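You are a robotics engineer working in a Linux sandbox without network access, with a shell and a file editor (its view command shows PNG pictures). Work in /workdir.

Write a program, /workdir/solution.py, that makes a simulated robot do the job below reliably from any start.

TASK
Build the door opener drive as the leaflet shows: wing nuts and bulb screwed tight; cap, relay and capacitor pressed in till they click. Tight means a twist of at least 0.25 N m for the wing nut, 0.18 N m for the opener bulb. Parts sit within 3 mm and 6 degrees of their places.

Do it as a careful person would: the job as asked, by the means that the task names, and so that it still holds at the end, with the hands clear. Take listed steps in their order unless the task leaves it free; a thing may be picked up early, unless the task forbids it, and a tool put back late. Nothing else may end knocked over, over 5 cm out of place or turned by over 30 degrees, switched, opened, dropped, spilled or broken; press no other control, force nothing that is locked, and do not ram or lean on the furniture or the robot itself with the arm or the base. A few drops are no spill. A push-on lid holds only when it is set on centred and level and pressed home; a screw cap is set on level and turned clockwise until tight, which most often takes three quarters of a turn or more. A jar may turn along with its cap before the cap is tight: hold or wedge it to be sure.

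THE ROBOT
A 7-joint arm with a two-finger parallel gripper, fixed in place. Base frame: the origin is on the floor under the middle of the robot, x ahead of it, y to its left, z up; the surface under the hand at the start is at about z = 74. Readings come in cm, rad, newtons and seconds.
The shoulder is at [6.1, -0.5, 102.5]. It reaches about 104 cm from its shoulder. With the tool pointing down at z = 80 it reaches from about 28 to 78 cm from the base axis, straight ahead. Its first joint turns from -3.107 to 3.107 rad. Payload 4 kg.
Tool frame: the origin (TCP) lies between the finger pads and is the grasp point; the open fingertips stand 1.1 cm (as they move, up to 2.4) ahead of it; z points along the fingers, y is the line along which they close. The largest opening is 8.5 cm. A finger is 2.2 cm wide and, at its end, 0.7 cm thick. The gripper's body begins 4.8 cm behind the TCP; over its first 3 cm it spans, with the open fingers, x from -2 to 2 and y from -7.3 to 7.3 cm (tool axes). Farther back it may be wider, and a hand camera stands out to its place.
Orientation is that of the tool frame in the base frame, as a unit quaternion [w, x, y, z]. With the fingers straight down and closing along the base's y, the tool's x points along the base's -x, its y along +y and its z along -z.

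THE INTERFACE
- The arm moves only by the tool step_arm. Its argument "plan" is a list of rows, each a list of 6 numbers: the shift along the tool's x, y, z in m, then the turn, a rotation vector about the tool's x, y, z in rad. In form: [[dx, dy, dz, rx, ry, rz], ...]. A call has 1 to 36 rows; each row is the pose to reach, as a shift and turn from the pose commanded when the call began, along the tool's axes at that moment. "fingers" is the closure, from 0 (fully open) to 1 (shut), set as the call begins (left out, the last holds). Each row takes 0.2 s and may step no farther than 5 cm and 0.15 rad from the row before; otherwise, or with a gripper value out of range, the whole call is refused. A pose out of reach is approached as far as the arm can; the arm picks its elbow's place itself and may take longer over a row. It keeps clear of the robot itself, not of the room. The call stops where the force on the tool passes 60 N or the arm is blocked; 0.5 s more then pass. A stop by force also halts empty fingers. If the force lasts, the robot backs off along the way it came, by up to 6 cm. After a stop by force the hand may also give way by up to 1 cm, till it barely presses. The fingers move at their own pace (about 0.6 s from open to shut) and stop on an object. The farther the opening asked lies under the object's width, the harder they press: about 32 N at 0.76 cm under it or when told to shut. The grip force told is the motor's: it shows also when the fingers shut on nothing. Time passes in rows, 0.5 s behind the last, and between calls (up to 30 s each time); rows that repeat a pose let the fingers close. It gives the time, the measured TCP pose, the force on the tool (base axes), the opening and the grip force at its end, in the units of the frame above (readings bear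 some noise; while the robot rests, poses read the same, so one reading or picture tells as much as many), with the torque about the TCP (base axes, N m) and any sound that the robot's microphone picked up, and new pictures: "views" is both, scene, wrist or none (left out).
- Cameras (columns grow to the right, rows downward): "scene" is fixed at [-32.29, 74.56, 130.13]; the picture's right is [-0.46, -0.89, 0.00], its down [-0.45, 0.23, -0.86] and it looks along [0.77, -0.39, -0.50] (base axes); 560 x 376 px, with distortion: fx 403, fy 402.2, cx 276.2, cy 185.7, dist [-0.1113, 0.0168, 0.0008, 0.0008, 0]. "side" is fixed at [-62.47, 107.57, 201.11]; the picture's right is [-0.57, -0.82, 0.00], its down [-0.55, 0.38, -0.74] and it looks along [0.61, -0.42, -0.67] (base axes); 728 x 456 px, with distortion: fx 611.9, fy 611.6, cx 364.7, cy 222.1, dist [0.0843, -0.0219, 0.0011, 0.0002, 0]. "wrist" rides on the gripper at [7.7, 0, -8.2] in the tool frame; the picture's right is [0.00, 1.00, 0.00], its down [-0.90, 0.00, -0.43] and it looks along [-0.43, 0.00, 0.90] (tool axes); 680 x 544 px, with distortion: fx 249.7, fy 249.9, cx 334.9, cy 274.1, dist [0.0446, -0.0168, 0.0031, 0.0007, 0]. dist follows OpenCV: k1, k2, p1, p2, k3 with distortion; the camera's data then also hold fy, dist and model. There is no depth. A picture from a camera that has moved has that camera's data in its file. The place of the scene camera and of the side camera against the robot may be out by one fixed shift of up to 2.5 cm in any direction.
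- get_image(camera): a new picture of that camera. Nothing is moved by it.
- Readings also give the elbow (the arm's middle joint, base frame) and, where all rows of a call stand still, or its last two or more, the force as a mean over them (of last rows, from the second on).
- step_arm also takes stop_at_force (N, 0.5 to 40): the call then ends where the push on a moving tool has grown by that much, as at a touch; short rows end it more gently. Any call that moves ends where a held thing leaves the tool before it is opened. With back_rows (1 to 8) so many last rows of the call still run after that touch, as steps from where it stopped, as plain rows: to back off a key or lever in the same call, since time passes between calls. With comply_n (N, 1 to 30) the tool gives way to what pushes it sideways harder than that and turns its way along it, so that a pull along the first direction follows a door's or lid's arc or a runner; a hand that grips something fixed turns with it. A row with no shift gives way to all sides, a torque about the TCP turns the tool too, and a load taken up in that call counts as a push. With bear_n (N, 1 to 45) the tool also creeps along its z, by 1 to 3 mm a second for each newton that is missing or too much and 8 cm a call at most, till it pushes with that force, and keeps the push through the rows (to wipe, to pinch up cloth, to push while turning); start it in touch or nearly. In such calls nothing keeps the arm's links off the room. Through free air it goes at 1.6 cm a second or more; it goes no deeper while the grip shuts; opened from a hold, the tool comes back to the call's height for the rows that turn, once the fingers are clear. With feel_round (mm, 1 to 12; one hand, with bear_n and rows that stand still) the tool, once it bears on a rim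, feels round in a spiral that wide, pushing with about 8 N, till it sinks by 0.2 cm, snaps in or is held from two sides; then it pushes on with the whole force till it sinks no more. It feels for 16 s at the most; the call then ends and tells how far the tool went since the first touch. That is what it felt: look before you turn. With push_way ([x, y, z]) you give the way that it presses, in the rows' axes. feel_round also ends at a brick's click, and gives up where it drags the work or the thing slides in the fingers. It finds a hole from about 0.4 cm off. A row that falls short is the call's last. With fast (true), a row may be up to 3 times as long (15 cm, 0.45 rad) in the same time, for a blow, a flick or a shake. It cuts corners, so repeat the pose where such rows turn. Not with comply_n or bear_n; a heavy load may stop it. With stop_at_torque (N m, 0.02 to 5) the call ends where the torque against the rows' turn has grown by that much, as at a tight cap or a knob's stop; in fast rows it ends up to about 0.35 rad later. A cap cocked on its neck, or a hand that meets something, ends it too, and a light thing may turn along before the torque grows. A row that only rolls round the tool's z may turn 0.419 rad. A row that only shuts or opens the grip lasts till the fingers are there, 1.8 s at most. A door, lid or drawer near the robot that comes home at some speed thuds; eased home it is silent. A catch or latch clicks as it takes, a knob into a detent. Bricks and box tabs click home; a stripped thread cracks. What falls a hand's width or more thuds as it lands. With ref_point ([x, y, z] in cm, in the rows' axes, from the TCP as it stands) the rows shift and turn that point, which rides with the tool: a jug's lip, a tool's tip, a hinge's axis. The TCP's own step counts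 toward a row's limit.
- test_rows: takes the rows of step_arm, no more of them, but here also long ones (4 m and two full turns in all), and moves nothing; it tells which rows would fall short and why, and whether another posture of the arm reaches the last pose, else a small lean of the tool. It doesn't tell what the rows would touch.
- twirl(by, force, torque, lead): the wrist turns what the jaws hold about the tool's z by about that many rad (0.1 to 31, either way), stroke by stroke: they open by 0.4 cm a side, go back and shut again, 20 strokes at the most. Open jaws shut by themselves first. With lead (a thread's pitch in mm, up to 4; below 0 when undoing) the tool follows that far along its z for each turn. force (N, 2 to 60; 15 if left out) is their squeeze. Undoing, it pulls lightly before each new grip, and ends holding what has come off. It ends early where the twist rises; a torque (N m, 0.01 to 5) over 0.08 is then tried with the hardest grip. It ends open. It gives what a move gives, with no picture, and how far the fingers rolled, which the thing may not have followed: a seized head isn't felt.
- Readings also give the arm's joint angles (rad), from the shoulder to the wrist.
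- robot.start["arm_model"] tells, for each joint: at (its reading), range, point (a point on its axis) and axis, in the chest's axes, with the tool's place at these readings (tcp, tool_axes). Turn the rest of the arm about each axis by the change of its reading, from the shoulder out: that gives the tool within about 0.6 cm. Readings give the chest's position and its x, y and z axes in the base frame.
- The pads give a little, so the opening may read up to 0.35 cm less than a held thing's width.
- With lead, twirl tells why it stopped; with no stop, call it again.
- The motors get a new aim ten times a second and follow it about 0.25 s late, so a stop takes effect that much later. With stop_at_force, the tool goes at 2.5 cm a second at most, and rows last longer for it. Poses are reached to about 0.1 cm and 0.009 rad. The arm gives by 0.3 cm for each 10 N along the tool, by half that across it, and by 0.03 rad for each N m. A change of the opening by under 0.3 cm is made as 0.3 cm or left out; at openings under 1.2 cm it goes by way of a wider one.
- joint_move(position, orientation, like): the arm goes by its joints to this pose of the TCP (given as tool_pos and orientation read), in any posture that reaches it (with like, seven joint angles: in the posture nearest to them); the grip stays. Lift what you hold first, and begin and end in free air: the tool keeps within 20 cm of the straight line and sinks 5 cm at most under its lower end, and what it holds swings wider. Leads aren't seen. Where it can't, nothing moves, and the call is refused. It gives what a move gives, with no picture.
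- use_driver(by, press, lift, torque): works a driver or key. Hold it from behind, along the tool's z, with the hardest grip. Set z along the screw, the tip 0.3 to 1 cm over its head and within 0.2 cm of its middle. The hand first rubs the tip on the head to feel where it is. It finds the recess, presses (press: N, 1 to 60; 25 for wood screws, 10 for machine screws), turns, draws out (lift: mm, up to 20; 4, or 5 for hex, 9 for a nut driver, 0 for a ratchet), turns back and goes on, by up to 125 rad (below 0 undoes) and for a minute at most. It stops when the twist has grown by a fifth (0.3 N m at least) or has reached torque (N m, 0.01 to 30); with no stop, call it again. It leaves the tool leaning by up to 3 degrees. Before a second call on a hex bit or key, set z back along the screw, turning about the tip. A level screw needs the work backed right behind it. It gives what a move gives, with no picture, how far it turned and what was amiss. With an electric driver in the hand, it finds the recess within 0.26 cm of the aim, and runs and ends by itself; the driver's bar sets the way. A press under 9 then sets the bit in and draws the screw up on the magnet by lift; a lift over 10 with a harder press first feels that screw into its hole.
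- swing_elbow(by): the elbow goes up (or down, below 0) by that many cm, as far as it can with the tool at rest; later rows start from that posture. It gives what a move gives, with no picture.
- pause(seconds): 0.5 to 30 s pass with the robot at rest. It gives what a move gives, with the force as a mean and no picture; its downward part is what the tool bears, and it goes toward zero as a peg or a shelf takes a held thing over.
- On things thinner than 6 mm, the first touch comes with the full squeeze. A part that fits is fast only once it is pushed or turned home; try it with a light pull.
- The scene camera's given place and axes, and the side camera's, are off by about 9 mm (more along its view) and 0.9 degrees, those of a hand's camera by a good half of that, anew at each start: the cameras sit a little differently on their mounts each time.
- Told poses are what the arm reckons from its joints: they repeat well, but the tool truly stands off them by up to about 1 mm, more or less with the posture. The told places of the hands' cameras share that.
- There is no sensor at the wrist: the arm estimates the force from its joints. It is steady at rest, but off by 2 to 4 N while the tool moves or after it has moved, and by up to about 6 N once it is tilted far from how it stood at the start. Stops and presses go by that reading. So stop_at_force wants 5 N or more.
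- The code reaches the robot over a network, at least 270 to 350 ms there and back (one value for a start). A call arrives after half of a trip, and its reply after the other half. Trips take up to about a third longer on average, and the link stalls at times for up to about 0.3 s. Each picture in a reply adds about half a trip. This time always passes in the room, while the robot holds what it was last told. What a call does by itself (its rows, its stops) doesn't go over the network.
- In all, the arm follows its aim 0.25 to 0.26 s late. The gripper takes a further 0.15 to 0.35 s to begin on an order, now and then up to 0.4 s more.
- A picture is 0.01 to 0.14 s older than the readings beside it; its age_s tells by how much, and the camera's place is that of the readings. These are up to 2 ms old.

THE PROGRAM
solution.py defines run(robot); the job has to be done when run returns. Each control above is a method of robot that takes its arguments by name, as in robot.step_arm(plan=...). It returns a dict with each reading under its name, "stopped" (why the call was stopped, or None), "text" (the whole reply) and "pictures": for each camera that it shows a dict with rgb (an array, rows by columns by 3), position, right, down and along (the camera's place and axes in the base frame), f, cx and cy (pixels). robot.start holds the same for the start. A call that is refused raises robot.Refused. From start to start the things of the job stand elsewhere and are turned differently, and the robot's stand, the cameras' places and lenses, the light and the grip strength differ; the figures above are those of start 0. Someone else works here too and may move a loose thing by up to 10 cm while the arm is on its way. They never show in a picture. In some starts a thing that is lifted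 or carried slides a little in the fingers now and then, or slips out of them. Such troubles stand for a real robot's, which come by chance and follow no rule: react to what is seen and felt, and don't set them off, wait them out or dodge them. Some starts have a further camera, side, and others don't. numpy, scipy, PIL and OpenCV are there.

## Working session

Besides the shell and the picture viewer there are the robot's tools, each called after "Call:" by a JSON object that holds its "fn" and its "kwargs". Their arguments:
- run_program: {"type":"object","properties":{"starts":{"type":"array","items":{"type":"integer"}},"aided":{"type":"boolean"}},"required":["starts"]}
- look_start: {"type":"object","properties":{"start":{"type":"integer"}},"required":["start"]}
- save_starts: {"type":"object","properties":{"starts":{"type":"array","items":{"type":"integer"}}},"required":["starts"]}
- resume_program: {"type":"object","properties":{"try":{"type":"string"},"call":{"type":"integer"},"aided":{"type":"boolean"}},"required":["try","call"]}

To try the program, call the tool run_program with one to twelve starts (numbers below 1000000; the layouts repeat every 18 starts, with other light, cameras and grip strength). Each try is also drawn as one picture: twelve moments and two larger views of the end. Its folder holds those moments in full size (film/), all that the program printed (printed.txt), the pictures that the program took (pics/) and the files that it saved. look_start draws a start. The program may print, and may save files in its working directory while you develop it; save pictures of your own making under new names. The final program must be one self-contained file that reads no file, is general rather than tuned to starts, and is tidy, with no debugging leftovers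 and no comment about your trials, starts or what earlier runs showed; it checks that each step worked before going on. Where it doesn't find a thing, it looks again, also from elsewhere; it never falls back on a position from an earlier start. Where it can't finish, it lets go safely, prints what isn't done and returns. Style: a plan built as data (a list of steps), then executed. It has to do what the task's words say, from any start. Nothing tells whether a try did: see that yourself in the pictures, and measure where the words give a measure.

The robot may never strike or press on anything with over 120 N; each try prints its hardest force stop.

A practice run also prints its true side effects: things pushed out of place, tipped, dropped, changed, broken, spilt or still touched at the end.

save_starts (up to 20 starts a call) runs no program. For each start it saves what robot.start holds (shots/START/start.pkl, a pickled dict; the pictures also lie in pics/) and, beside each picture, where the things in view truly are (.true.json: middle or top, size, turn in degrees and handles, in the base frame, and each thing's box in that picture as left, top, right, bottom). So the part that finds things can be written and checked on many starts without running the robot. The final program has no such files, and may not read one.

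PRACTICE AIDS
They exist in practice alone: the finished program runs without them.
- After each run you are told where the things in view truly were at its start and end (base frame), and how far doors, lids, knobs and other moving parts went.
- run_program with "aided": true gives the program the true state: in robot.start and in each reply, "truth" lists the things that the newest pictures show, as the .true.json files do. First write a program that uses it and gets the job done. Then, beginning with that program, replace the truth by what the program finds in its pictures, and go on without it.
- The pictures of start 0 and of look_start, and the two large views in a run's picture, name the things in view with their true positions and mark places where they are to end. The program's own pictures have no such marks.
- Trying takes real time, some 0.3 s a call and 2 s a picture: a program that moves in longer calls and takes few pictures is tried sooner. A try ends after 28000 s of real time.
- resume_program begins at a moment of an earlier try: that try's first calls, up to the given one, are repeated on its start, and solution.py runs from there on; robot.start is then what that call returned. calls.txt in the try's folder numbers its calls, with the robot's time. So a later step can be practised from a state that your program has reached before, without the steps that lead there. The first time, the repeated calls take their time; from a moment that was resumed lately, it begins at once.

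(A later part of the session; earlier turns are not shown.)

```bash
cd /workdir; cat > dev/log.sh <<'EOF'
#!/bin/bash
# log.sh RUN FROM TO [width]
sed -n "/step $2/,/step $3/p" /workdir/runs/$1/log.txt | grep -v -e " snug" -e " stroke" -e ": done" -e " setback" -e " chassis 0" -e " width " | sed 's/\[ */[/g; s/  */ /g; s/^ //; s/^\([0-9]*\) [0-9]* /\1 /; s/ y-\?[0-9]*\.0>/>/' | cut -c1-${4:-150}
EOF
chmod +x dev/log.sh; for s in 0 3 4 6; do echo "== $s"; dev/log.sh 036_start$s "lower b" board | sed -n '/DROP/,$p' | awk '/cannot be found/{n++} n<1' ; done
```

```text
== 0
51 DROP hover [1.03 -1.8 4.48]
53 PRINT lower bearing: test drop
66 find at seat 0.22 <[42.17 37.41 75.42] tilt13.2 yaw-44 err[1.67 5.81 0.02] t180> pic18 [0.2 0.22] [-0. -0.12 -0.32]
74 find bearing 0.76 <[40.38 31.65 75.42] tilt180.0 yaw5 err[-0.12 0.05 0.02] t180> [0.76 0.25]
84 inspect bearing 0.71 <[40.41 31.67 75.42] tilt180.0 yaw1 err[-0.09 0.07 0.02] t180> pic24 [0.71 0.52 0.48 0.44 0.71 0.69]
89 sight bearing 0.72 <[40.36 31.64 75.42] tilt180.0 yaw-0 err[-0.14 0.04 0.02] t180> pic25
89 carry w1.96 60>30 c6.9 open3.2/4.0 seat=False
109 inspect bearing 0.74 <[60.4 -2.43 75.37] tilt90.0 yaw-29 err[-0.1 0.07 -0.03] t90> pic28 [0.74 0.54 0.55 0.74 0.41 0.69]
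113 sight bearing 0.75 <[60.25 -2.66 75.37] tilt90.0 yaw-30 err[-0.25 -0.16 -0.03] t90> pic29
113 carry w2.72 68>23 c6.4 open4.7/3.9 seat=True
122 load 0.55 <[42.07 37.28 78.78] tilt0.8 yaw150 err[-0.03 -0.02 0.28] t1> pic30 [-0.08 -0. 0.01] [0.1 -0.8 0.2]
124 lowered 0.34 STOP [0.6 -0.9 2.2] False
127 fitted lower bearing 0.71 <[42.06 37.32 75.8 ] tilt0.1 yaw150 err[-0.14 0.02 0. ] t0> pic31 [-0.03 -0.02 0.03]
127 RECOVERED true[0.1 0.1 0. ]t0
127 step shaft
131 sight shaft 0.71 <[34.2 62.63 80.45] tilt0.1 yaw16 err[-0.1 0.03 0.05] t0> pic32
131 carry w1.25 8>7 c0.6 open3.2/3.2 seat=True
140 load 0.54 <[42.11 37.43 84.62] tilt0.1 yaw135 err[0.01 0.03 0.12] t0> pic33 [0.06 -0.03 -0.06] [0. -0.1 -0. ]
141 DROP hover [-0.85 1.92 5. ]
143 PRINT shaft: test drop
148 sight shaft 0.31 <[34.18 62.6 80.45] tilt0.5 yaw22 err[-6.52 19.1 1.75] t48> pic34
157 find at seat 0.17 <[42.13 37.33 82.79] tilt0.8 yaw-49 err[1.43 -6.17 4.09] t48> pic37 [0.17 0.13] [0.07 0.07 2.44]
165 find shaft 0.39 <[43.27 28.83 74.95] tilt90.0 yaw-132 err[2.57 -14.67 -3.75] t48> [0.29 0.35 0.24 0.39 0.3 0.22 0.24]
176 inspect shaft 0.29 <[42.91 28.96 74.95] tilt90.0 yaw-132 err[2.21 -14.54 -3.75] t48> pic43 [0.29 0.26 0.17 0.26]
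188 find shaft 0.31 <[39.15 48.17 74.95] tilt90.0 yaw46 err[-1.55 4.67 -3.75] t48> [0.31 0.27 0.04 0.22 0.28 0.27 0.1 ]
205 find shaft 0.32 <[38.61 48.56 74.95] tilt90.0 yaw-132 err[-2.09 5.06 -3.75] t48> [0.32 0.05 0.25 0.03 0.31 0.22 0.3 ]
220 find shaft 0.32 <[38.61 48.56 74.95] tilt90.0 yaw-132 err[-2.09 5.06 -3.75] t48> [0.32 0.23 0.03 0.25 0.31 0.19 0.22]
== 3
50 DROP hover [0.13 -0.26 4.32]
52 PRINT lower bearing: test drop
65 find at seat 0.54 <[45.81 33.63 76.04] tilt17.7 yaw-39 err[0.11 -0.07 -0.86] t51> pic18 [0.53 0.54] [0.31 -0.14 0.32]
69 sight bearing 0.41 <[45.57 34.36 76.04] tilt17.7 yaw-174 err[-0.13 0.66 -0.86] t51> pic19
69 PRINT lower bearing: the bearing is not where it was thought to be
80 find at seat 0.52 <[45.88 33.61 76.14] tilt12.2 yaw-44 err[0.18 -0.09 -0.76] t51> pic22 [0.5 0.52] [0.29 -0.06 0.39]
85 sight bearing 0.48 <[45.91 33.95 76.14] tilt12.2 yaw77 err[0.21 0.25 -0.76] t51> pic23
89 sight bearing 0.46 <[46.74 33.21 76.14] tilt12.2 yaw-6 err[1.04 -0.49 -0.76] t51> pic24
89 PRINT lower bearing: the bearing is not where it was thought to be
100 find at seat 0.56 <[46. 33.65 75.96] tilt20.3 yaw-43 err[0.3 -0.05 -0.94] t51> pic27 [0.5 0.56] [0.54 0.1 0.25]
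104 sight bearing 0.36 <[46.09 33.68 75.96] tilt20.3 yaw-41 err[0.39 -0.02 -0.94] t51> pic28
104 carry w2.72 6>15 c2.0 open3.4/4.7 seat=True
112 load 0.41 <[45.72 33.63 78.83] tilt1.2 yaw-75 err[0.22 0.23 -0.87] t34> pic29 [0. 0.02 -0.1 ] [0.1 -1.4 0.2]
114 lowered 0.34 STOP [0.1 1.6 1.5] False
117 fitted lower bearing 0.38 <[45.77 33.63 75.8 ] tilt0.3 yaw-75 err[0.07 -0.07 -1. ] t50> pic30 [0.02 -0.02 0.03]
117 RECOVERED true[-0.1 -0. 1. ]t50
117 step shaft
121 sight shaft 0.64 <[37.73 58.95 80.45] tilt0.5 yaw18 err[-0.07 -0.15 0.05] t0> pic31
121 carry w1.25 1>0 c0.3 open3.2/3.2 seat=True
130 load 0.47 <[45.91 33.57 84.63] tilt0.7 yaw-107 err[0.01 0.07 0.03] t1> pic32 [-0.16 -0.01 -0.08] [0.4 0.3 2. ]
131 DROP hover [1.82 -1.16 4.67]
133 PRINT shaft: test drop
138 sight shaft 0.30 <[37.8 58.99 80.45] tilt0.2 yaw58 err[-8.5 27.79 0.15] t0> pic33
146 find at seat 0.17 <[45.76 33.71 82.72] tilt1.8 yaw-42 err[-0.54 2.51 2.42] t0> pic36 [0.17 0.12] [0.08 0.17 2.37]
154 find shaft 0.39 <[48.77 23.64 74.95] tilt90.0 yaw-128 err[2.47 -7.56 -5.35] t0> [0.35 0.39 0.24 0.26 0.29 0.3 0.22]
163 inspect shaft 0.29 <[48.54 23.82 74.95] tilt90.0 yaw-127 err[2.24 -7.38 -5.35] t0> pic42 [0.29 0.17 0.16 0.19]
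175 find shaft 0.42 <[48.55 38.74 74.95] tilt90.0 yaw45 err[2.25 7.54 -5.35] t0> [0.42 0.11 0.39 0.29 0.22 0.27 0.29]
185 inspect shaft 0.31 <[48.64 38.79 74.95] tilt90.0 yaw48 err[2.34 7.59 -5.35] t0> pic49 [0.29 0.31 0.2 0.25]
202 find shaft 0.34 <[48.67 38.82 74.95] tilt90.0 yaw-132 err[2.37 7.62 -5.35] t0> [0.34 0.31 0.11 0.02 0.14 0.32 0.24]
217 find shaft 0.39 <[46.36 31.17 80.35] tilt0.0 yaw35 err[0.06 -0.03 0.05] t0> [0.34 0.31 0.39 0.28 0.33 0.24 0.29]
226 inspect shaft 0.36 <[46.33 31.21 80.35] tilt0.0 yaw37 err[0.03 0.01 0.05] t0> pic63 [0.36 0.18 0.36 0.18]
== 4
52 DROP hover [-0.32 0.05 3.77]
54 PRINT lower bearing: test drop
66 find at seat 0.43 <[38.96 40.7 76.19] tilt14.4 yaw-44 err[0.16 0.1 -0.41] t34> pic18 [0.41 0.43] [0.54 0.02 0.45]
74 find bearing 0.67 <[38.9 40.68 76.55] tilt32.2 yaw14 err[0.1 0.08 -0.05] t34> [0.45 0.3 0.67]
85 inspect bearing 0.67 <[38.87 40.67 76.63] tilt34.0 yaw1 err[0.07 0.07 0.03] t34> pic24 [0.57 0.39 0.25 0.32 0.09 0.67]
89 sight bearing 0.69 <[38.88 40.67 76.63] tilt34.0 yaw2 err[0.08 0.07 0.03] t34> pic25
89 carry w2.72 19>15 c2.1 open4.7/4.7 seat=True
97 load 0.67 <[38.76 40.91 78.76] tilt1.3 yaw-15 err[0.06 0.11 -0.04] t0> pic26 [-0.01 0.01 0.01] [0.1 -1.5 -0.1]
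99 lowered 0.09 STOP [-0.5 1.3 2.6] False
102 fitted lower bearing 0.67 <[38.68 40.94 75.8 ] tilt0.5 yaw-14 err[0.08 0.14 -0. ] t0> pic27 [0.01 0. 0.02]
102 RECOVERED true[0. -0.2 0. ]t0
102 step shaft
106 sight shaft 0.69 <[30.8 66.21 80.44] tilt0.1 yaw22 err[0.1 0.11 0.04] t0> pic28
106 carry w1.14 7>7 c0.7 open3.2/3.2 seat=True
115 load 0.54 <[38.73 41. 84.55] tilt0.4 yaw15 err[0.03 0.1 -0.05] t0> pic29 [-0.05 0.05 -0. ] [-0.2 0.1 0.5]
116 DROP hover [0.23 0.55 4.91]
118 PRINT shaft: test drop
123 sight shaft 0.32 <[30.8 66.3 80.45] tilt0.2 yaw42 err[0.2 26.2 4.55] t81> pic30
132 find at seat 0.18 <[38.73 40.98 82.34] tilt0.4 yaw-44 err[8.13 0.88 6.44] t81> pic33 [0.18 0.14] [-0.06 0.08 1.99]
140 find shaft 0.36 <[41.79 45.87 74.95] tilt90.0 yaw50 err[11.19 5.77 -0.95] t81> [0.36 0.16 0.32 0.35 0.31 0.31 0.27]
149 inspect shaft 0.28 <[41.8 46.09 74.95] tilt90.0 yaw47 err[11.2 5.99 -0.95] t81> pic39 [0.28 0.28 0.14 0.26]
161 find shaft 0.40 <[30.97 53.22 72.91] tilt58.2 yaw6 err[0.37 13.12 -2.99] t81> [0.36 0.14 0.4 0.07 0.28 0.22 0.4 ]
170 inspect shaft 0.25 <[32.43 51.81 71.07] tilt30.1 yaw26 err[1.83 11.71 -4.83] t81> pic46 [0.06 0.21 0.11 0.25]
187 find shaft 0.31 <[31.35 50.54 74.2 ] tilt168.9 yaw-16 err[0.75 10.44 -1.7 ] t81> [0.36 0.19 0.3 0.3 0.3 0.26 0.31]
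202 find shaft 0.36 <[41.26 46.34 74.95] tilt90.0 yaw-134 err[10.66 6.24 -0.95] t81> [0.36 0.3 0.19 0.27 0.3 0.26 0.31]
212 inspect shaft 0.31 <[40.95 46.86 74.95] tilt90.0 yaw-136 err[10.35 6.76 -0.95] t81> pic60 [0.31 0.31 0.13 0.24]
== 6
51 DROP hover [-0.01 0.12 4.4 ]
53 PRINT lower bearing: test drop
64 find at seat 0.86 <[38.61 40.83 75.8 ] tilt0.4 yaw-45 err[-0.09 0.03 0. ] t0> pic18 [0.86 0.81] [-0. 0.03 0.03]
65 fitted lower bearing 0.75 <[38.59 40.82 75.79] tilt0.1 yaw-45 err[-0.11 0.02 -0.01] t0> pic19 [0. 0.01 0.02]
65 RECOVERED true[0.1 0.1 0. ]t0
65 step shaft
69 sight shaft 0.76 <[30.64 66.12 80.46] tilt0.1 yaw73 err[-0.06 0.02 0.06] t0> pic20
69 carry w1.25 7>8 c0.7 open3.2/3.2 seat=True
77 load 0.59 <[38.4 40.72 84.61] tilt0.2 yaw135 err[-0. 0.02 0.11] t0> pic21 [-0.11 -0.05 -0.05] [-0.3 0. -0.4]
78 DROP hover [-0.09 -2.24 5.25]
80 PRINT shaft: test drop
85 sight shaft 0.36 <[30.74 66.15 80.45] tilt0.2 yaw27 err[-5.86 27.25 0.15] t0> pic22
94 find at seat 0.19 <[38.59 40.85 82.33] tilt0.6 yaw-42 err[1.99 1.95 2.03] t0> pic25 [0.19 0.17] [0.04 0.03 1.98]
102 find shaft 0.39 <[40.32 31.74 74.95] tilt90.0 yaw-131 err[3.72 -7.16 -5.35] t0> [0.32 0.39 0.37 0.38 0.35 0.29 0.35]
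113 inspect shaft 0.32 <[38.99 32.79 74.95] tilt90.0 yaw-132 err[2.39 -6.11 -5.35] t0> pic31 [0.32 0.1 0.21 0.28]
125 find shaft 0.37 <[34.83 52.39 74.95] tilt90.0 yaw45 err[-1.77 13.49 -5.35] t0> [0.11 0.37 0. 0.2 0.31 0.34 0.29]
134 inspect shaft 0.26 <[35.65 52.58 74.95] tilt90.0 yaw-140 err[-0.95 13.68 -5.35] t0> pic38 [0.25 0.26 0.13 0.26]
151 find shaft 0.36 <[32.71 51.66 74.95] tilt90.0 yaw-14 err[-3.89 12.76 -5.35] t0> [0.36 0.33 0.1 0.17 0.29 0.25 0.26]
161 inspect shaft 0.35 <[33.63 54.8 71.46] tilt151.2 yaw172 err[-2.97 15.9 -8.84] t0> pic47 [0.15 0.25 0.14 0.35]
176 find shaft 0.34 <[35.34 49.19 74.95] tilt90.0 yaw125 err[-1.26 10.29 -5.35] t0> [0.34 0.19 0.31 0.17 0.23 0.25 0.2 ]
```

```bash
cd /workdir; ls; ls dev; wc -l src/*.py; cat solution.py; cat dev/live.py
```

```text
dev
final.py
log.txt
pics
runs
shots
solution.py
src
start0
trace.txt
brief.sh
build.py
cal.pkl
chain.py
collect.py
data.py
drops.py
env.py
fit0.py
found.pkl
lib0.py
live.py
log.sh
m4.pkl
mont.py
pr.py
rec.py
sift.pkl
slides.py
snug.py
src_029
src_033
src_035
stat.py
sub.py
t1.py
t10.py
t2.py
t3.py
t4.py
t5.py
t6.py
t7.py
t8.py
t9.py
tipped.py
truth.py
vis0.py
ws.py
   107 src/a_geometry.py
   111 src/b_hand.py
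   231 src/c_shape.py
    89 src/cc_kinds.py
   218 src/d_view.py
   286 src/e_search.py
    71 src/f_arm.py
    84 src/g_room.py
   256 src/h_grasp.py
   361 src/i_bench.py
    59 src/k_plan.py
   342 src/l_builder.py
  2215 total
RESUME=None; STOP=None; SEED=1; TIMES=1; MODES=['hover']; DROP="bearing shaft gear spacer bridge nut sprocket cap board bulb capacitor relay".split()
exec(open('/workdir/dev/live.py').read())
import glob,os,pickle,time,sys,traceback
for f in sorted(glob.glob('/workdir/src/*.py')): exec(compile(open(f).read(),f,'exec'))
np.set_printoptions(precision=2,suppress=True,linewidth=200)
KIND={'flanged bearing':'bearing','drive shaft':'shaft','nylon gear':'gear','shaft spacer':'spacer','bearing bridge':'bridge','chain sprocket':'sprocket','control board':'board','wing nut':'nut','shaft cap':'cap','motor capacitor':'capacitor','motor relay':'relay','opener bulb':'bulb'}
LOG=open('log.txt','w'); TRACE=open('trace.txt','w',1); EVENTS=[]; STATE={}
def packed(r):
    return dict(r,pictures={k:dict(p,rgb=cv2.imencode('.jpg',p['rgb'],[1,97,cv2.IMWRITE_JPEG_SAMPLING_FACTOR,cv2.IMWRITE_JPEG_SAMPLING_FACTOR_444])[1].tobytes()) for k,p in r.get('pictures',{}).items()})
class Rec:
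    def __init__(s,robot): s.r=robot; s.start=robot.start; s.Refused=robot.Refused; s.log=[packed(robot.start)]; s.n=0; s.last=robot.start
    def __getattr__(s,name):
        f=getattr(s.r,name)
        def call(**kw):
            try: out=f(**kw)
            except s.Refused as e:
                note('REFUSED',name,str(e)[:160]); raise
            s.n+=1; s.last=out
            TRACE.write(f"{s.n} {name} {len(kw.get('plan',[]))} { {k:np.round(v,2).tolist() for k,v in kw.items() if k not in('plan','like','orientation','views')} } {np.round(100*np.array(kw['plan'][-1]),1).tolist() if 'plan' in kw else ''} -> {out['tool_pos']} F{out['contact_force']} w{out['width']} q{np.round(out['joint angles'],2).tolist()} {(out.get('stopped') or '')[:110]}\n")
            for l in out['text'].split('\n'):
                if l.startswith('heard'): note('  >>',l)
            if out.get('stopped') and 'as was asked' not in out['stopped'] and 'amount asked' not in out['stopped']: note('  >>',out['stopped'][:150])
            if out.get('pictures'): s.log.append(packed(out))
            return out
        return call
def fmt(x):
    if isinstance(x,(float,np.floating)): return f'{x:.2f}'
    if isinstance(x,Thing):
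        t=f'<{x.middle} tilt{np.degrees(tilt_of(x.place)):.1f} yaw{np.degrees(yaw_of(x.place)):.0f}'
        c=[k for k in REC.log[-1].get('truth',[]) if KIND.get(k['name'],k['name'])==x.kind]
        if c:
            k=min(c,key=lambda k:norm(x.middle-k['centre'])); t+=f" err{x.middle-k['centre']} t{k['tilt']} y{k['yaw']}"
        return t+'>'
    if isinstance(x,View): return f'pic{len(REC.log)-1}'
    if isinstance(x,Step): return x.name
    if isinstance(x,Transfer):
        ln=lambda t:round(np.degrees(np.arccos(np.clip(-t.tool[2,2],-1,1))))
        return f'w{x.grip.width} {ln(x.pick)}>{ln(x.put)} c{x.cost:.1f} open{x.pick.opening:.1f}/{x.put.opening:.1f} seat={x.to_seat}'
    if isinstance(x,np.ndarray) and x.shape==(4,4): return f'{x[:3,3]} {np.degrees(turn_of(x)).round(1)}'
    if isinstance(x,str): return x[:150] if not ('as was asked' in x or 'amount asked' in x) else 'STOP'
    if isinstance(x,list) and x and isinstance(x[0],(float,np.floating)): return str(np.array(x))
    return str(x)
def note(*a):
    LOG.write(f'{REC.n:4d} {REC.last["clock"]:6.0f} '+' '.join(map(fmt,a))+'\n'); LOG.flush()
    b=STATE.get('b')
    if b and a[0] in('sight','inspect','load','fitted','step','setback','find','chassis'):
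        B=b.bench; tup=lambda t:t and (t.kind,t.place)
        EVENTS.append(dict(tag=a[0],n=REC.n,pic=len(REC.log)-1,things=[tup(x) for x in a if isinstance(x,Thing)],text=' '.join(map(fmt,a)),
            mount=B.mount,table=tup(B.table),chassis=tup(B.chassis),loose=[tup(t) for t in B.loose],fitted={PLAN.index(k):tup(v) for k,v in B.fitted.items()},load=tup(B.load),grip=b.grip and b.grip.width))
_init=Builder.__init__
def init(s,robot): _init(s,robot); STATE['b']=s
Builder.__init__=init
_print=print
def print(*a): note('PRINT',*a); (_print(*a) if not str(a[0]).endswith(': done') else 0)
_run=run
def restore(b,path,n):
    e=[e for e in pickle.load(open(path+'/events.pkl','rb')) if e['n']<=n][-1]; B=b.bench; th=lambda t:t and Thing(*t)
    B.mount=e['mount']; B.table=th(e['table']); B.chassis=th(e['chassis']); B.loose=[th(t) for t in e['loose']]; B.fitted={PLAN[k]:th(v) for k,v in e['fitted'].items()}
    return len(e['fitted'])
def run(robot):
    global REC,PLAN
    REC=Rec(robot); t0=time.time()
    try:
        if RESUME:
            def survey(s): pass
            b=Builder(REC) if robot.start.get('pictures',{}).get('wrist') else None
            if not b:
                REC.start=REC.step_arm(plan=[[0]*6],views='wrist'); b=Builder(REC)
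            k=restore(b,*RESUME)
            for st in PLAN[k:STOP]: note('step',st.name); b.carry_out(st)
        else: _run(REC)
    except Exception: note(traceback.format_exc()[-140:]); _print(traceback.format_exc()[-900:])
    finally:
        pickle.dump(REC.log,open('log.pkl','wb')); pickle.dump(EVENTS,open('events.pkl','wb'))
        _print('calls',REC.n,'pics',len(REC.log),'clock',REC.last['clock'],'real',round(time.time()-t0),'MB',__import__('resource').getrusage(0).ru_maxrss//1024)

def drop_test(robot):
    """dev only: drop parts on their way, then let the program recover and fit them"""
    b=Builder(robot); b.survey(); arm,B=b.arm,b.bench
    rng=np.random.default_rng(int(abs(B.chassis.place[0,3])*1000)+SEED); dropped=collections.Counter(); take=b.take; broken=False
    def dropping(part,step,fussy):
        carry=take(part,step,fussy)
        if dropped[step]>=TIMES or step.kind not in DROP or not carry.to_seat: return carry
        dropped[step]+=1; mode=rng.choice(MODES)
        if mode=='hover':
            b.aim(step); off=rng.choice([0.2,0.6,1.2,2.0])
            for k in range(30):
                goal=shift(*(off*heading(rng.uniform(0,7))+UP*rng.uniform(0,1.5)))@arm.tool
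                if B.obstacles().clear([goal],arm.opening+1.0,B.load,0): arm.line(goal); break
        else:
          for k in range(60):
            way=unit((B.seat(step)[:3,3]-arm.tool[:3,3])*(1,1,0))
            goal=shift(*(way*rng.uniform(0,8)+rng.normal(0,2,3)*(1,1,0)+UP*rng.uniform(-2,3)))@arm.tool@pose(turn=rng.normal(0,0.3,3)*(1,1,0))
            if norm(wrist_of(goal))<71 and moved(inv(B.table.place),goal[:3,3])[1]>10 and B.obstacles().clear(between(arm.tool,goal,6)[2:],arm.opening+1.5,B.load,0.3): arm.line(goal); break
          else: return carry
        note('DROP',str(mode),(inv(B.seat(step))@B.held()[0].place)[:3,3]); arm.jaws(arm.opening+1.0); arm.rows([arm.tool]*5); raise Setback('test drop')
    b.take=dropping
    for step in PLAN:
        if PLAN.index(step)<10 and (broken or not any(s.kind in DROP for s in PLAN[PLAN.index(step):10])): continue
        if PLAN.index(step)>=10 and step.kind not in DROP: continue
        note('step',step.name)
        try: b.carry_out(step); note('RECOVERED',*[f"true{np.round(moved(inv(B.seat(step)),k['centre'])-SHAPES[step.kind].middle,1)}t{k['tilt']}" for k in REC.log[-1].get('truth',[]) if KIND.get(k['name'])==step.kind and norm((B.seat(step)[:3,3]-k['centre'])[:2])<3])
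        except Setback as e:
            note('FAILED',step.kind,str(e)); broken=True; b.withdraw()
    b.withdraw()
import collections
if globals().get('DROP'):
    _run=drop_test; ATTEMPTS=TIMES+4
if globals().get('TEST'): exec(open('/workdir/dev/'+TEST).read())
```

```bash
cd /workdir; cat src/l_builder.py src/k_plan.py
```

```text
# ---------------------------------------------------------------------------------------- building

TOUCH = 8  # N; a rise in force that tells of contact
TIGHT_TWIST = 0.62  # N m; well over what is asked, since the joints' friction is felt too
PRYING_TWIST = 0.3  # enough where the part is seen to pry the shut jaws apart, which takes more than that
ATTEMPTS = 9


class Builder:
    """Carries out the steps of the plan."""

    def __init__(self, robot):
        self.arm = Arm(robot)
        self.bench = Bench(self.arm)
        self.grip = None  # by which the load is held
        self.last_seen = None  # where the part in work was last known to be
        self.shunned = []  # grasps that have failed in this step
        self.turns = 0.0  # that the part in work has been screwed in by

    # Getting a part into the fingers.

    def seat(self, step, obstacles):
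        return Site(step.kind, self.bench.seat(step), obstacles,
                    step.lean + 40 * obstacles.leeway, step.entry - step.set_down + 2.5, step.screwed)

    def plan(self, part, step, fussy, near=None):
        """The next carry for a part. Margins are cut where there is no other way."""
        bench = self.bench
        for leeway in (0.0, 0.15):
            source = Site(part.kind, part.place, bench.obstacles(part, leeway), near=near, shunned=self.shunned)
            seat = self.seat(step, bench.obstacles(part, leeway if fussy else 0.15))
            carry = plan_transfer(part, source, seat, bench.table, fussy) or rough_transfer(part, Site(
                part.kind, part.place, bench.obstacles(leeway=leeway), near=near, shunned=self.shunned, spins=1))
            if carry:
                return carry
        raise Setback(f"there is no way to grasp the {part.kind}")

    def close_on(self, stance, grip):
        """Goes to a thing from the waiting pose and grips it."""
        arm = self.arm
        arm.line(stance.tool, 0.5, stop_at_force=TOUCH + 2)
        if distance(arm.tool, stance.tool) > 0.35:
            raise Setback("the fingers met something on their way")
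        arm.jaws(0)
        note("width", arm.opening, grip.width, distance(arm.tool, stance.tool))
        if not grip.width - grip.play < arm.opening < grip.width + 0.35:
            raise Setback(f"the fingers closed to {arm.opening:.2f} cm instead of {grip.width:.2f} cm")
        self.grip = grip

    def hover(self, stance):
        self.arm.jaws(stance.opening)
        self.shunned.append(stance.tool)
        self.bench.travel(hover_over(stance.tool), stance.joints)
        self.shunned.pop()

    def take(self, part, step, fussy):
        """Picks a part up; returns the carry that the grasp was chosen for."""
        arm, bench = self.arm, self.bench
        self.last_seen = part.middle
        if tilt_of(part.place) > 0.7 and not part.inspected:
            part = bench.inspect(part)
        carry = self.plan(part, step, fussy)
        for _ in range(3):
            self.hover(carry.pick)
            part = bench.sight(part, bench.look())
            carry = self.plan(part, step, fussy, arm.joints)
            if abs(carry.pick.joints - arm.joints).max() < 0.7 and distance(hover_over(carry.pick.tool), arm.tool) < 3:
                break
        note("carry", carry)
        self.hover(carry.pick)
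        bench.loose.remove(part)
        try:
            self.close_on(carry.pick, carry.grip)
        except Setback:
            self.shunned.append(carry.pick.tool)
            bench.doubt(part)
            raise
        bench.load = Thing(part.kind, inv(arm.tool) @ carry.pick.place)
        arm.line(within_reach(shift(z=6) @ arm.tool, 72), 1.2)
        self.check_hold()
        return carry

    def check_hold(self):
        if self.arm.opening < max(self.grip.width - self.grip.play - 0.25, 0.2):
            raise Setback(f"the {self.bench.load.kind} has slipped out of the fingers")

    def let_go(self, opening, way_out):
        """Opens the fingers and draws the hand away; returns the thing as it was left."""
        thing, self.bench.load = self.bench.held()[0], None
        self.last_seen = thing.middle
        self.arm.jaws(opening)
        self.arm.line(way_out, 1.2)
        return thing

    def put_down(self, stance):
        """Sets the load down on the table; returns it."""
        self.bench.travel(within_reach(shift(z=4) @ stance.tool, 72), stance.joints)
        self.check_hold()
        self.arm.line(stance.tool, 0.25, stop_at_force=TOUCH)
        thing = self.let_go(stance.opening, hover_over(self.arm.tool))
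        self.bench.loose.append(settled(Thing(thing.kind, stance.place)))
        return self.bench.loose[-1]

    def set_aside(self):
        """Puts the load down wherever there is room for it."""
        bench, obstacles = self.bench, self.bench.obstacles()
        places = list(itertools.chain(*resting_places(bench.held()[0], bench.table, obstacles)))
        for (fall, lean), place in itertools.product(((LET_FALL, 50), (0.6, 62), (1.5, 75)), places):
            stance = Site(bench.load.kind, shift(z=fall) @ place, obstacles, lean).stance(self.grip, inv(bench.load.place))
            if stance:
                return self.put_down(stance)
        raise Setback(f"there is no place to put the {bench.load.kind} down")

    def account_for(self, step):
        """Looks for a part of the step's kind if one has been lost; a second one will do while it cannot be found."""
        bench = self.bench
        if len(bench.spare(step)) < sum(other.kind == step.kind and other not in bench.fitted for other in PLAN):
            with suppress(*[Setback] if bench.spare(step) else []):
                bench.find_again(step, self.last_seen)

    def fetch(self, step):
        """Gets the step's part into the fingers the way that it is fitted, if need be by way of the table."""
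        bench = self.bench
        part = min(bench.spare(step), key=lambda thing: (not thing.inspected, norm(thing.middle - SHOULDER)))
        for carries in range(5):
            carry = self.take(part, step, fussy=not carries)
            if carry.to_seat:
                return
            part = self.put_down(carry.put) if carry.put else bench.inspect(self.set_aside())
        raise Setback(f"the {step.kind} cannot be brought into the right grasp")

    # Setting it in.

    def aim(self, step):
        """Brings the load over its seat and measures both; returns the hand's stance at the seat."""
        bench = self.bench
        for _ in range(3):
            stances = (self.seat(step, bench.obstacles(leeway=leeway)).stance(self.grip, inv(bench.load.place))
                       for leeway in (0.05, 0.25, 0.5))
            stance = next(filter(None, stances), None)
            if not stance:
                self.set_aside()
                raise Setback(f"the {step.kind} cannot be set in as it was held")
            above = shift(z=step.entry - step.set_down + 1.8) @ stance.tool
            bench.travel(above, stance.joints)
            self.check_hold()
            view = bench.look()
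            if not bench.sight_load(view):
                self.set_aside()
                raise Setback(f"the {step.kind} is not where it should be in the fingers")
            bench.sight_chassis(view)
            place = spun_like(bench.seat(step), stance.place, step.folds)
            stance = replace(stance, place=place, tool=place @ inv(bench.load.place))
            if norm((stance.tool - above)[:2, 3]) < 0.5:
                break
        return stance

    def lower(self, tool, height, force=TOUCH):
        """Goes down under a pose till it meets something or is just past a height; returns how far short it is."""
        self.arm.line(shift(z=height - 0.3 - tool[2, 3]) @ tool, 0.2, stop_at_force=force)
        note("lowered", self.arm.tool[2, 3] - height, self.arm.stopped, self.arm.reading["contact_force"], self.arm.clicked)
        return self.arm.tool[2, 3] - height

    def set_in(self, step):
        """Lowers the load into its seat, feeling for the way where it gets stuck; returns the opening to let go with."""
        arm = self.arm
        stance = self.aim(step)
        depth, height = step.entry - step.set_down, stance.tool[2, 3]
        above = shift(z=depth + 0.6) @ stance.tool
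        arm.line(above, 0.7)
        arm.clicked, self.turns = False, 0.0
        short = self.lower(above, height)
        for twist in (0, 0.2, -0.2, 0.45) if step.kind in KEYED else (0, 0):
            if short > STUCK and twist:
                axis = stance.place @ about_z(twist) @ inv(stance.place)
                anew = shift(z=short - depth) @ axis @ above
                arm.line(anew, 0.4)
                short = self.lower(anew, height)
            if short > STUCK:
                arm.rows([arm.tool] * 4, bear_n=10, feel_round=4, push_way=(-arm.tool[2, :3]).tolist())
                note("felt", arm.tool[2, 3] - height, (arm.tool - above)[:2, 3], arm.stopped)
                if norm((arm.tool - above)[:2, 3]) > 0.8:
                    break
                short = self.lower(arm.tool, height)
        if short > STUCK:
            arm.line(shift(z=above[2, 3] + 1.2 - arm.tool[2, 3]) @ arm.tool, 0.7)
            raise Setback(f"the {step.kind} does not go into its seat")
        return stance.opening

    def leave(self, step, opening):
        """Lets go of a part in its seat, rises, and checks it by sight."""
        part = self.let_go(opening, shift(z=HOVER) @ self.arm.tool)
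        height = max(step.set_down - self.turns * step.fastening.pitch, step.home) if step.screwed else step.home
        self.bench.record(step, part, height)

    # Fastening it.

    def stand_over(self, step, grip, grasp):
        """Brings the upright hand over a part in its seat; returns the stance at it."""
        bench = self.bench
        place = bench.chassis.place @ bench.fitted[step].place
        site = Site(step.kind, place, bench.obstacles(step, 0.1), 3, HOVER, grip.sides == 24, self.arm.joints)
        stance = site.stance(grip, grasp)
        if not stance:
            raise Setback(f"there is no room for the hand at the {step.name}")
        self.arm.jaws(stance.opening if grip.width else 0)
        bench.travel(shift(z=4) @ stance.tool, stance.joints)
        return stance

    def press(self, step):
        """Pushes a part in with the shut fingertips till it clicks."""
        top = SHAPES[step.kind].box[0, 1, 2]
        stance = self.stand_over(step, Grip(0, top, 0), shift(z=top + fingertip(0)) @ about_y(pi))
        self.arm.line(shift(z=1.5) @ stance.tool, 1)
        self.lower(stance.tool, stance.tool[2, 3] - 1.0, 32)
        self.arm.line(shift(z=HOVER) @ stance.tool, 1.2)
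        self.arm.jaws(4)
        self.bench.sight_fitted(step)
        if not self.arm.clicked:
            raise Setback(f"the {step.name} has not clicked")

    def regrip(self, step):
        """Grips a part in its seat from straight above."""
        grip = KINDS[step.kind].grips[0]
        stance = self.stand_over(step, grip, shift(z=grip.height - grip.depth + fingertip(grip.width)) @ about_y(pi))
        try:
            self.close_on(stance, grip)
        except Setback:
            self.bench.unfit(step)
            raise
        self.bench.load = Thing(step.kind, inv(self.arm.tool) @ stance.place)

    def twist(self):
        """The torque that the hand feels against turning clockwise."""
        return self.arm.reading["torque"][2]

    def screw(self, step):
        """Turns the part in the fingers clockwise, half a turn at a time, till it is tight."""
        arm, thread, idle, most = self.arm, step.fastening, [], self.turns + step.fastening.most_turns
        while self.turns < most:
            if arm.joints[6] < -1.5:
                arm.jaws(thread.opening)
                arm.roll(-pi)
                arm.jaws(0)
                self.check_hold()
            angle, width = min(pi, arm.joints[6] + 2.85), arm.opening
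            idle.append(self.twist())
            stopped = arm.roll(angle, thread.pitch * angle / 2 / pi, stop_at_torque=0.45)
            self.turns += angle / 2 / pi
            note("stroke", angle, idle[-1], self.twist(), arm.stopped, arm.opening, arm.reading["contact_force"], arm.tool[2, 3], self.turns)
            for _ in range(16 * bool(stopped)):
                arm.roll(0.03)
                note("snug", self.twist() - np.median(idle), arm.opening)
                twist, pried = self.twist() - np.median(idle), arm.opening - width > 0.12
                if twist > (PRYING_TWIST if pried else TIGHT_TWIST):
                    if self.turns < thread.least_turns:
                        raise Setback(f"the {step.name} jams before it is home")
                    return
        raise Setback(f"the {step.name} does not get tight")

    def fit(self, step):
        """Takes the step's part from where it is now to where it is to end up."""
        arm, bench = self.arm, self.bench
        if step not in bench.fitted and not bench.load:
            self.account_for(step)
        if step not in bench.fitted:
            if not bench.load:
                self.fetch(step)
            opening = self.set_in(step)
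            if isinstance(step.fastening, Press) and not arm.clicked:
                self.lower(arm.tool, arm.tool[2, 3] - 0.8, step.fastening.held)
            if not step.screwed or tilt_of(arm.tool) < pi - 0.1:
                self.leave(step, opening)
        if step.screwed:
            if not bench.load:
                self.regrip(step)
            try:
                self.screw(step)
            finally:
                self.leave(step, step.fastening.opening)
        elif step.fastening and not arm.clicked:
            self.press(step)

    def recover(self):
        """Frees the hand after a setback; a part that is still in the fingers stays there."""
        arm, bench = self.arm, self.bench
        if bench.load:
            self.last_seen = bench.held()[0].middle
            with suppress(Setback):
                arm.jaws(0)
                return self.check_hold()
        bench.load = None
        arm.jaws(max(arm.opening + 1.2, 3))
        if bench.obstacles().slack(arm.tool, arm.opening) < 2:
            arm.line(hover_over(arm.tool), 1.2)

    def insist(self, name, action):
        """Calls an action with the number of the attempt till it works out, recovering after each setback."""
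        for attempt in range(ATTEMPTS):
            try:
                return action(attempt)
            except Setback as setback:
                print(f"{name}: {setback}")
                note("setback", attempt)
                with suppress(Setback):
                    self.recover()
        raise Setback(f"the {name} has failed {ATTEMPTS} times")

    def survey(self):
        self.insist("survey", lambda attempt: self.bench.survey(higher=1.5 * (attempt % 3)))

    def carry_out(self, step):
        self.shunned, self.last_seen = [], self.bench.seat(step)[:3, 3]
        self.arm.clicked, self.turns = False, 0.0
        self.insist(step.name, lambda _: self.fit(step))

    def withdraw(self):
        """Puts down what the hand may still hold, and takes the hand up clear of everything."""
        arm = self.arm
        with suppress(Setback):
            if self.bench.load:
                self.set_aside()
        with suppress(Setback):
            if self.bench.load:
                arm.line(shift(z=TABLE_HEIGHT - arm.tool[2, 3]) @ arm.tool, 0.4, stop_at_force=TOUCH)
                self.let_go(arm.opening + 1.2, hover_over(arm.tool))
            arm.line(within_reach(shift(z=max(TABLE_HEIGHT + 28 - arm.tool[2, 3], 0)) @ arm.tool), 2)


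def run(robot):
    builder, steps_left = Builder(robot), list(PLAN)
    try:
        builder.survey()
        while steps_left:
            note("step", steps_left[0].name)
            builder.carry_out(steps_left[0])
            print(f"{steps_left.pop(0).name}: done")
    except Setback as setback:
        print(f"Stopped, since {setback}. Not done: {', '.join(step.name for step in steps_left)}.")
    builder.withdraw()


# ----------------------------------------------------------------------------------------- the plan

@dataclass(frozen=True)
class Press:
    """The part is pushed in till it clicks."""
    held: float  # the push, in N, while it is still in the fingers


@dataclass(frozen=True)
class Screw:
    """The part is turned clockwise till it is tight."""
    pitch: float
    opening: float  # of the jaws while they go back for the next stroke
    least_turns: float  # if it is tight sooner, it has jammed
    most_turns: float


@dataclass(frozen=True)
class Step:
    """A part and its place in the chassis's frame. Heights are those of the part's lower end."""
    name: str
    kind: str
    spot: tuple
    entry: float  # where it first meets what takes it
    set_down: float  # where the hand has to bring it
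    home: float  # where it ends up
    lean: float = 16  # how far, in degrees, the hand may lean as it sets the part in
    fastening: Press | Screw | None = None

    @property
    def screwed(self):
        return isinstance(self.fastening, Screw)

    @property
    def folds(self):
        """In how many ways of facing the part goes in; 0 for any."""
        return 0 if self.screwed else KINDS[self.kind].folds


NUT_THREAD, BULB_THREAD = Screw(0.125, 4.8, 2, 7.5), Screw(0.36, 6.2, 1.5, 6)

PLAN = [
    Step("lower bearing", "bearing", BOSS, 1.95, 0.75, 0.75),
    Step("shaft", "shaft", BOSS, 2.8, 0.4, 0.4, 80),
    Step("gear", "gear", BOSS, 12.3, 3.7, 2.85),
    Step("spacer", "spacer", BOSS, 12.3, 6.05, 6.05),
    Step("bridge", "bridge", BOSS, 12.3, 7.8, 7.8, 40),
    Step("left wing nut", "nut", STUDS[0], 9.3, 9.05, 8.55, 0, NUT_THREAD),
    Step("right wing nut", "nut", STUDS[1], 9.3, 9.05, 8.55, 0, NUT_THREAD),
    Step("upper bearing", "bearing", BOSS, 12.3, 7.33, 7.33),
    Step("sprocket", "sprocket", BOSS, 12.3, 9.45, 9.45),
    Step("cap", "cap", BOSS, 12.3, 11.2, 11.2, 8, Press(18)),
    Step("board", "board", GUIDES, 4.1, 0.42, 0.42),
    Step("bulb", "bulb", LAMP_SOCKET, 3.3, 2.3, 1.2, 46, BULB_THREAD),
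    Step("capacitor", "capacitor", CAPACITOR_CLIP, 2.4, 0.5, 0.4, 46, Press(8)),
    Step("relay", "relay", RELAY_SOCKET, 1.6, 1.0, 1.0, 8, Press(22)),
]
```

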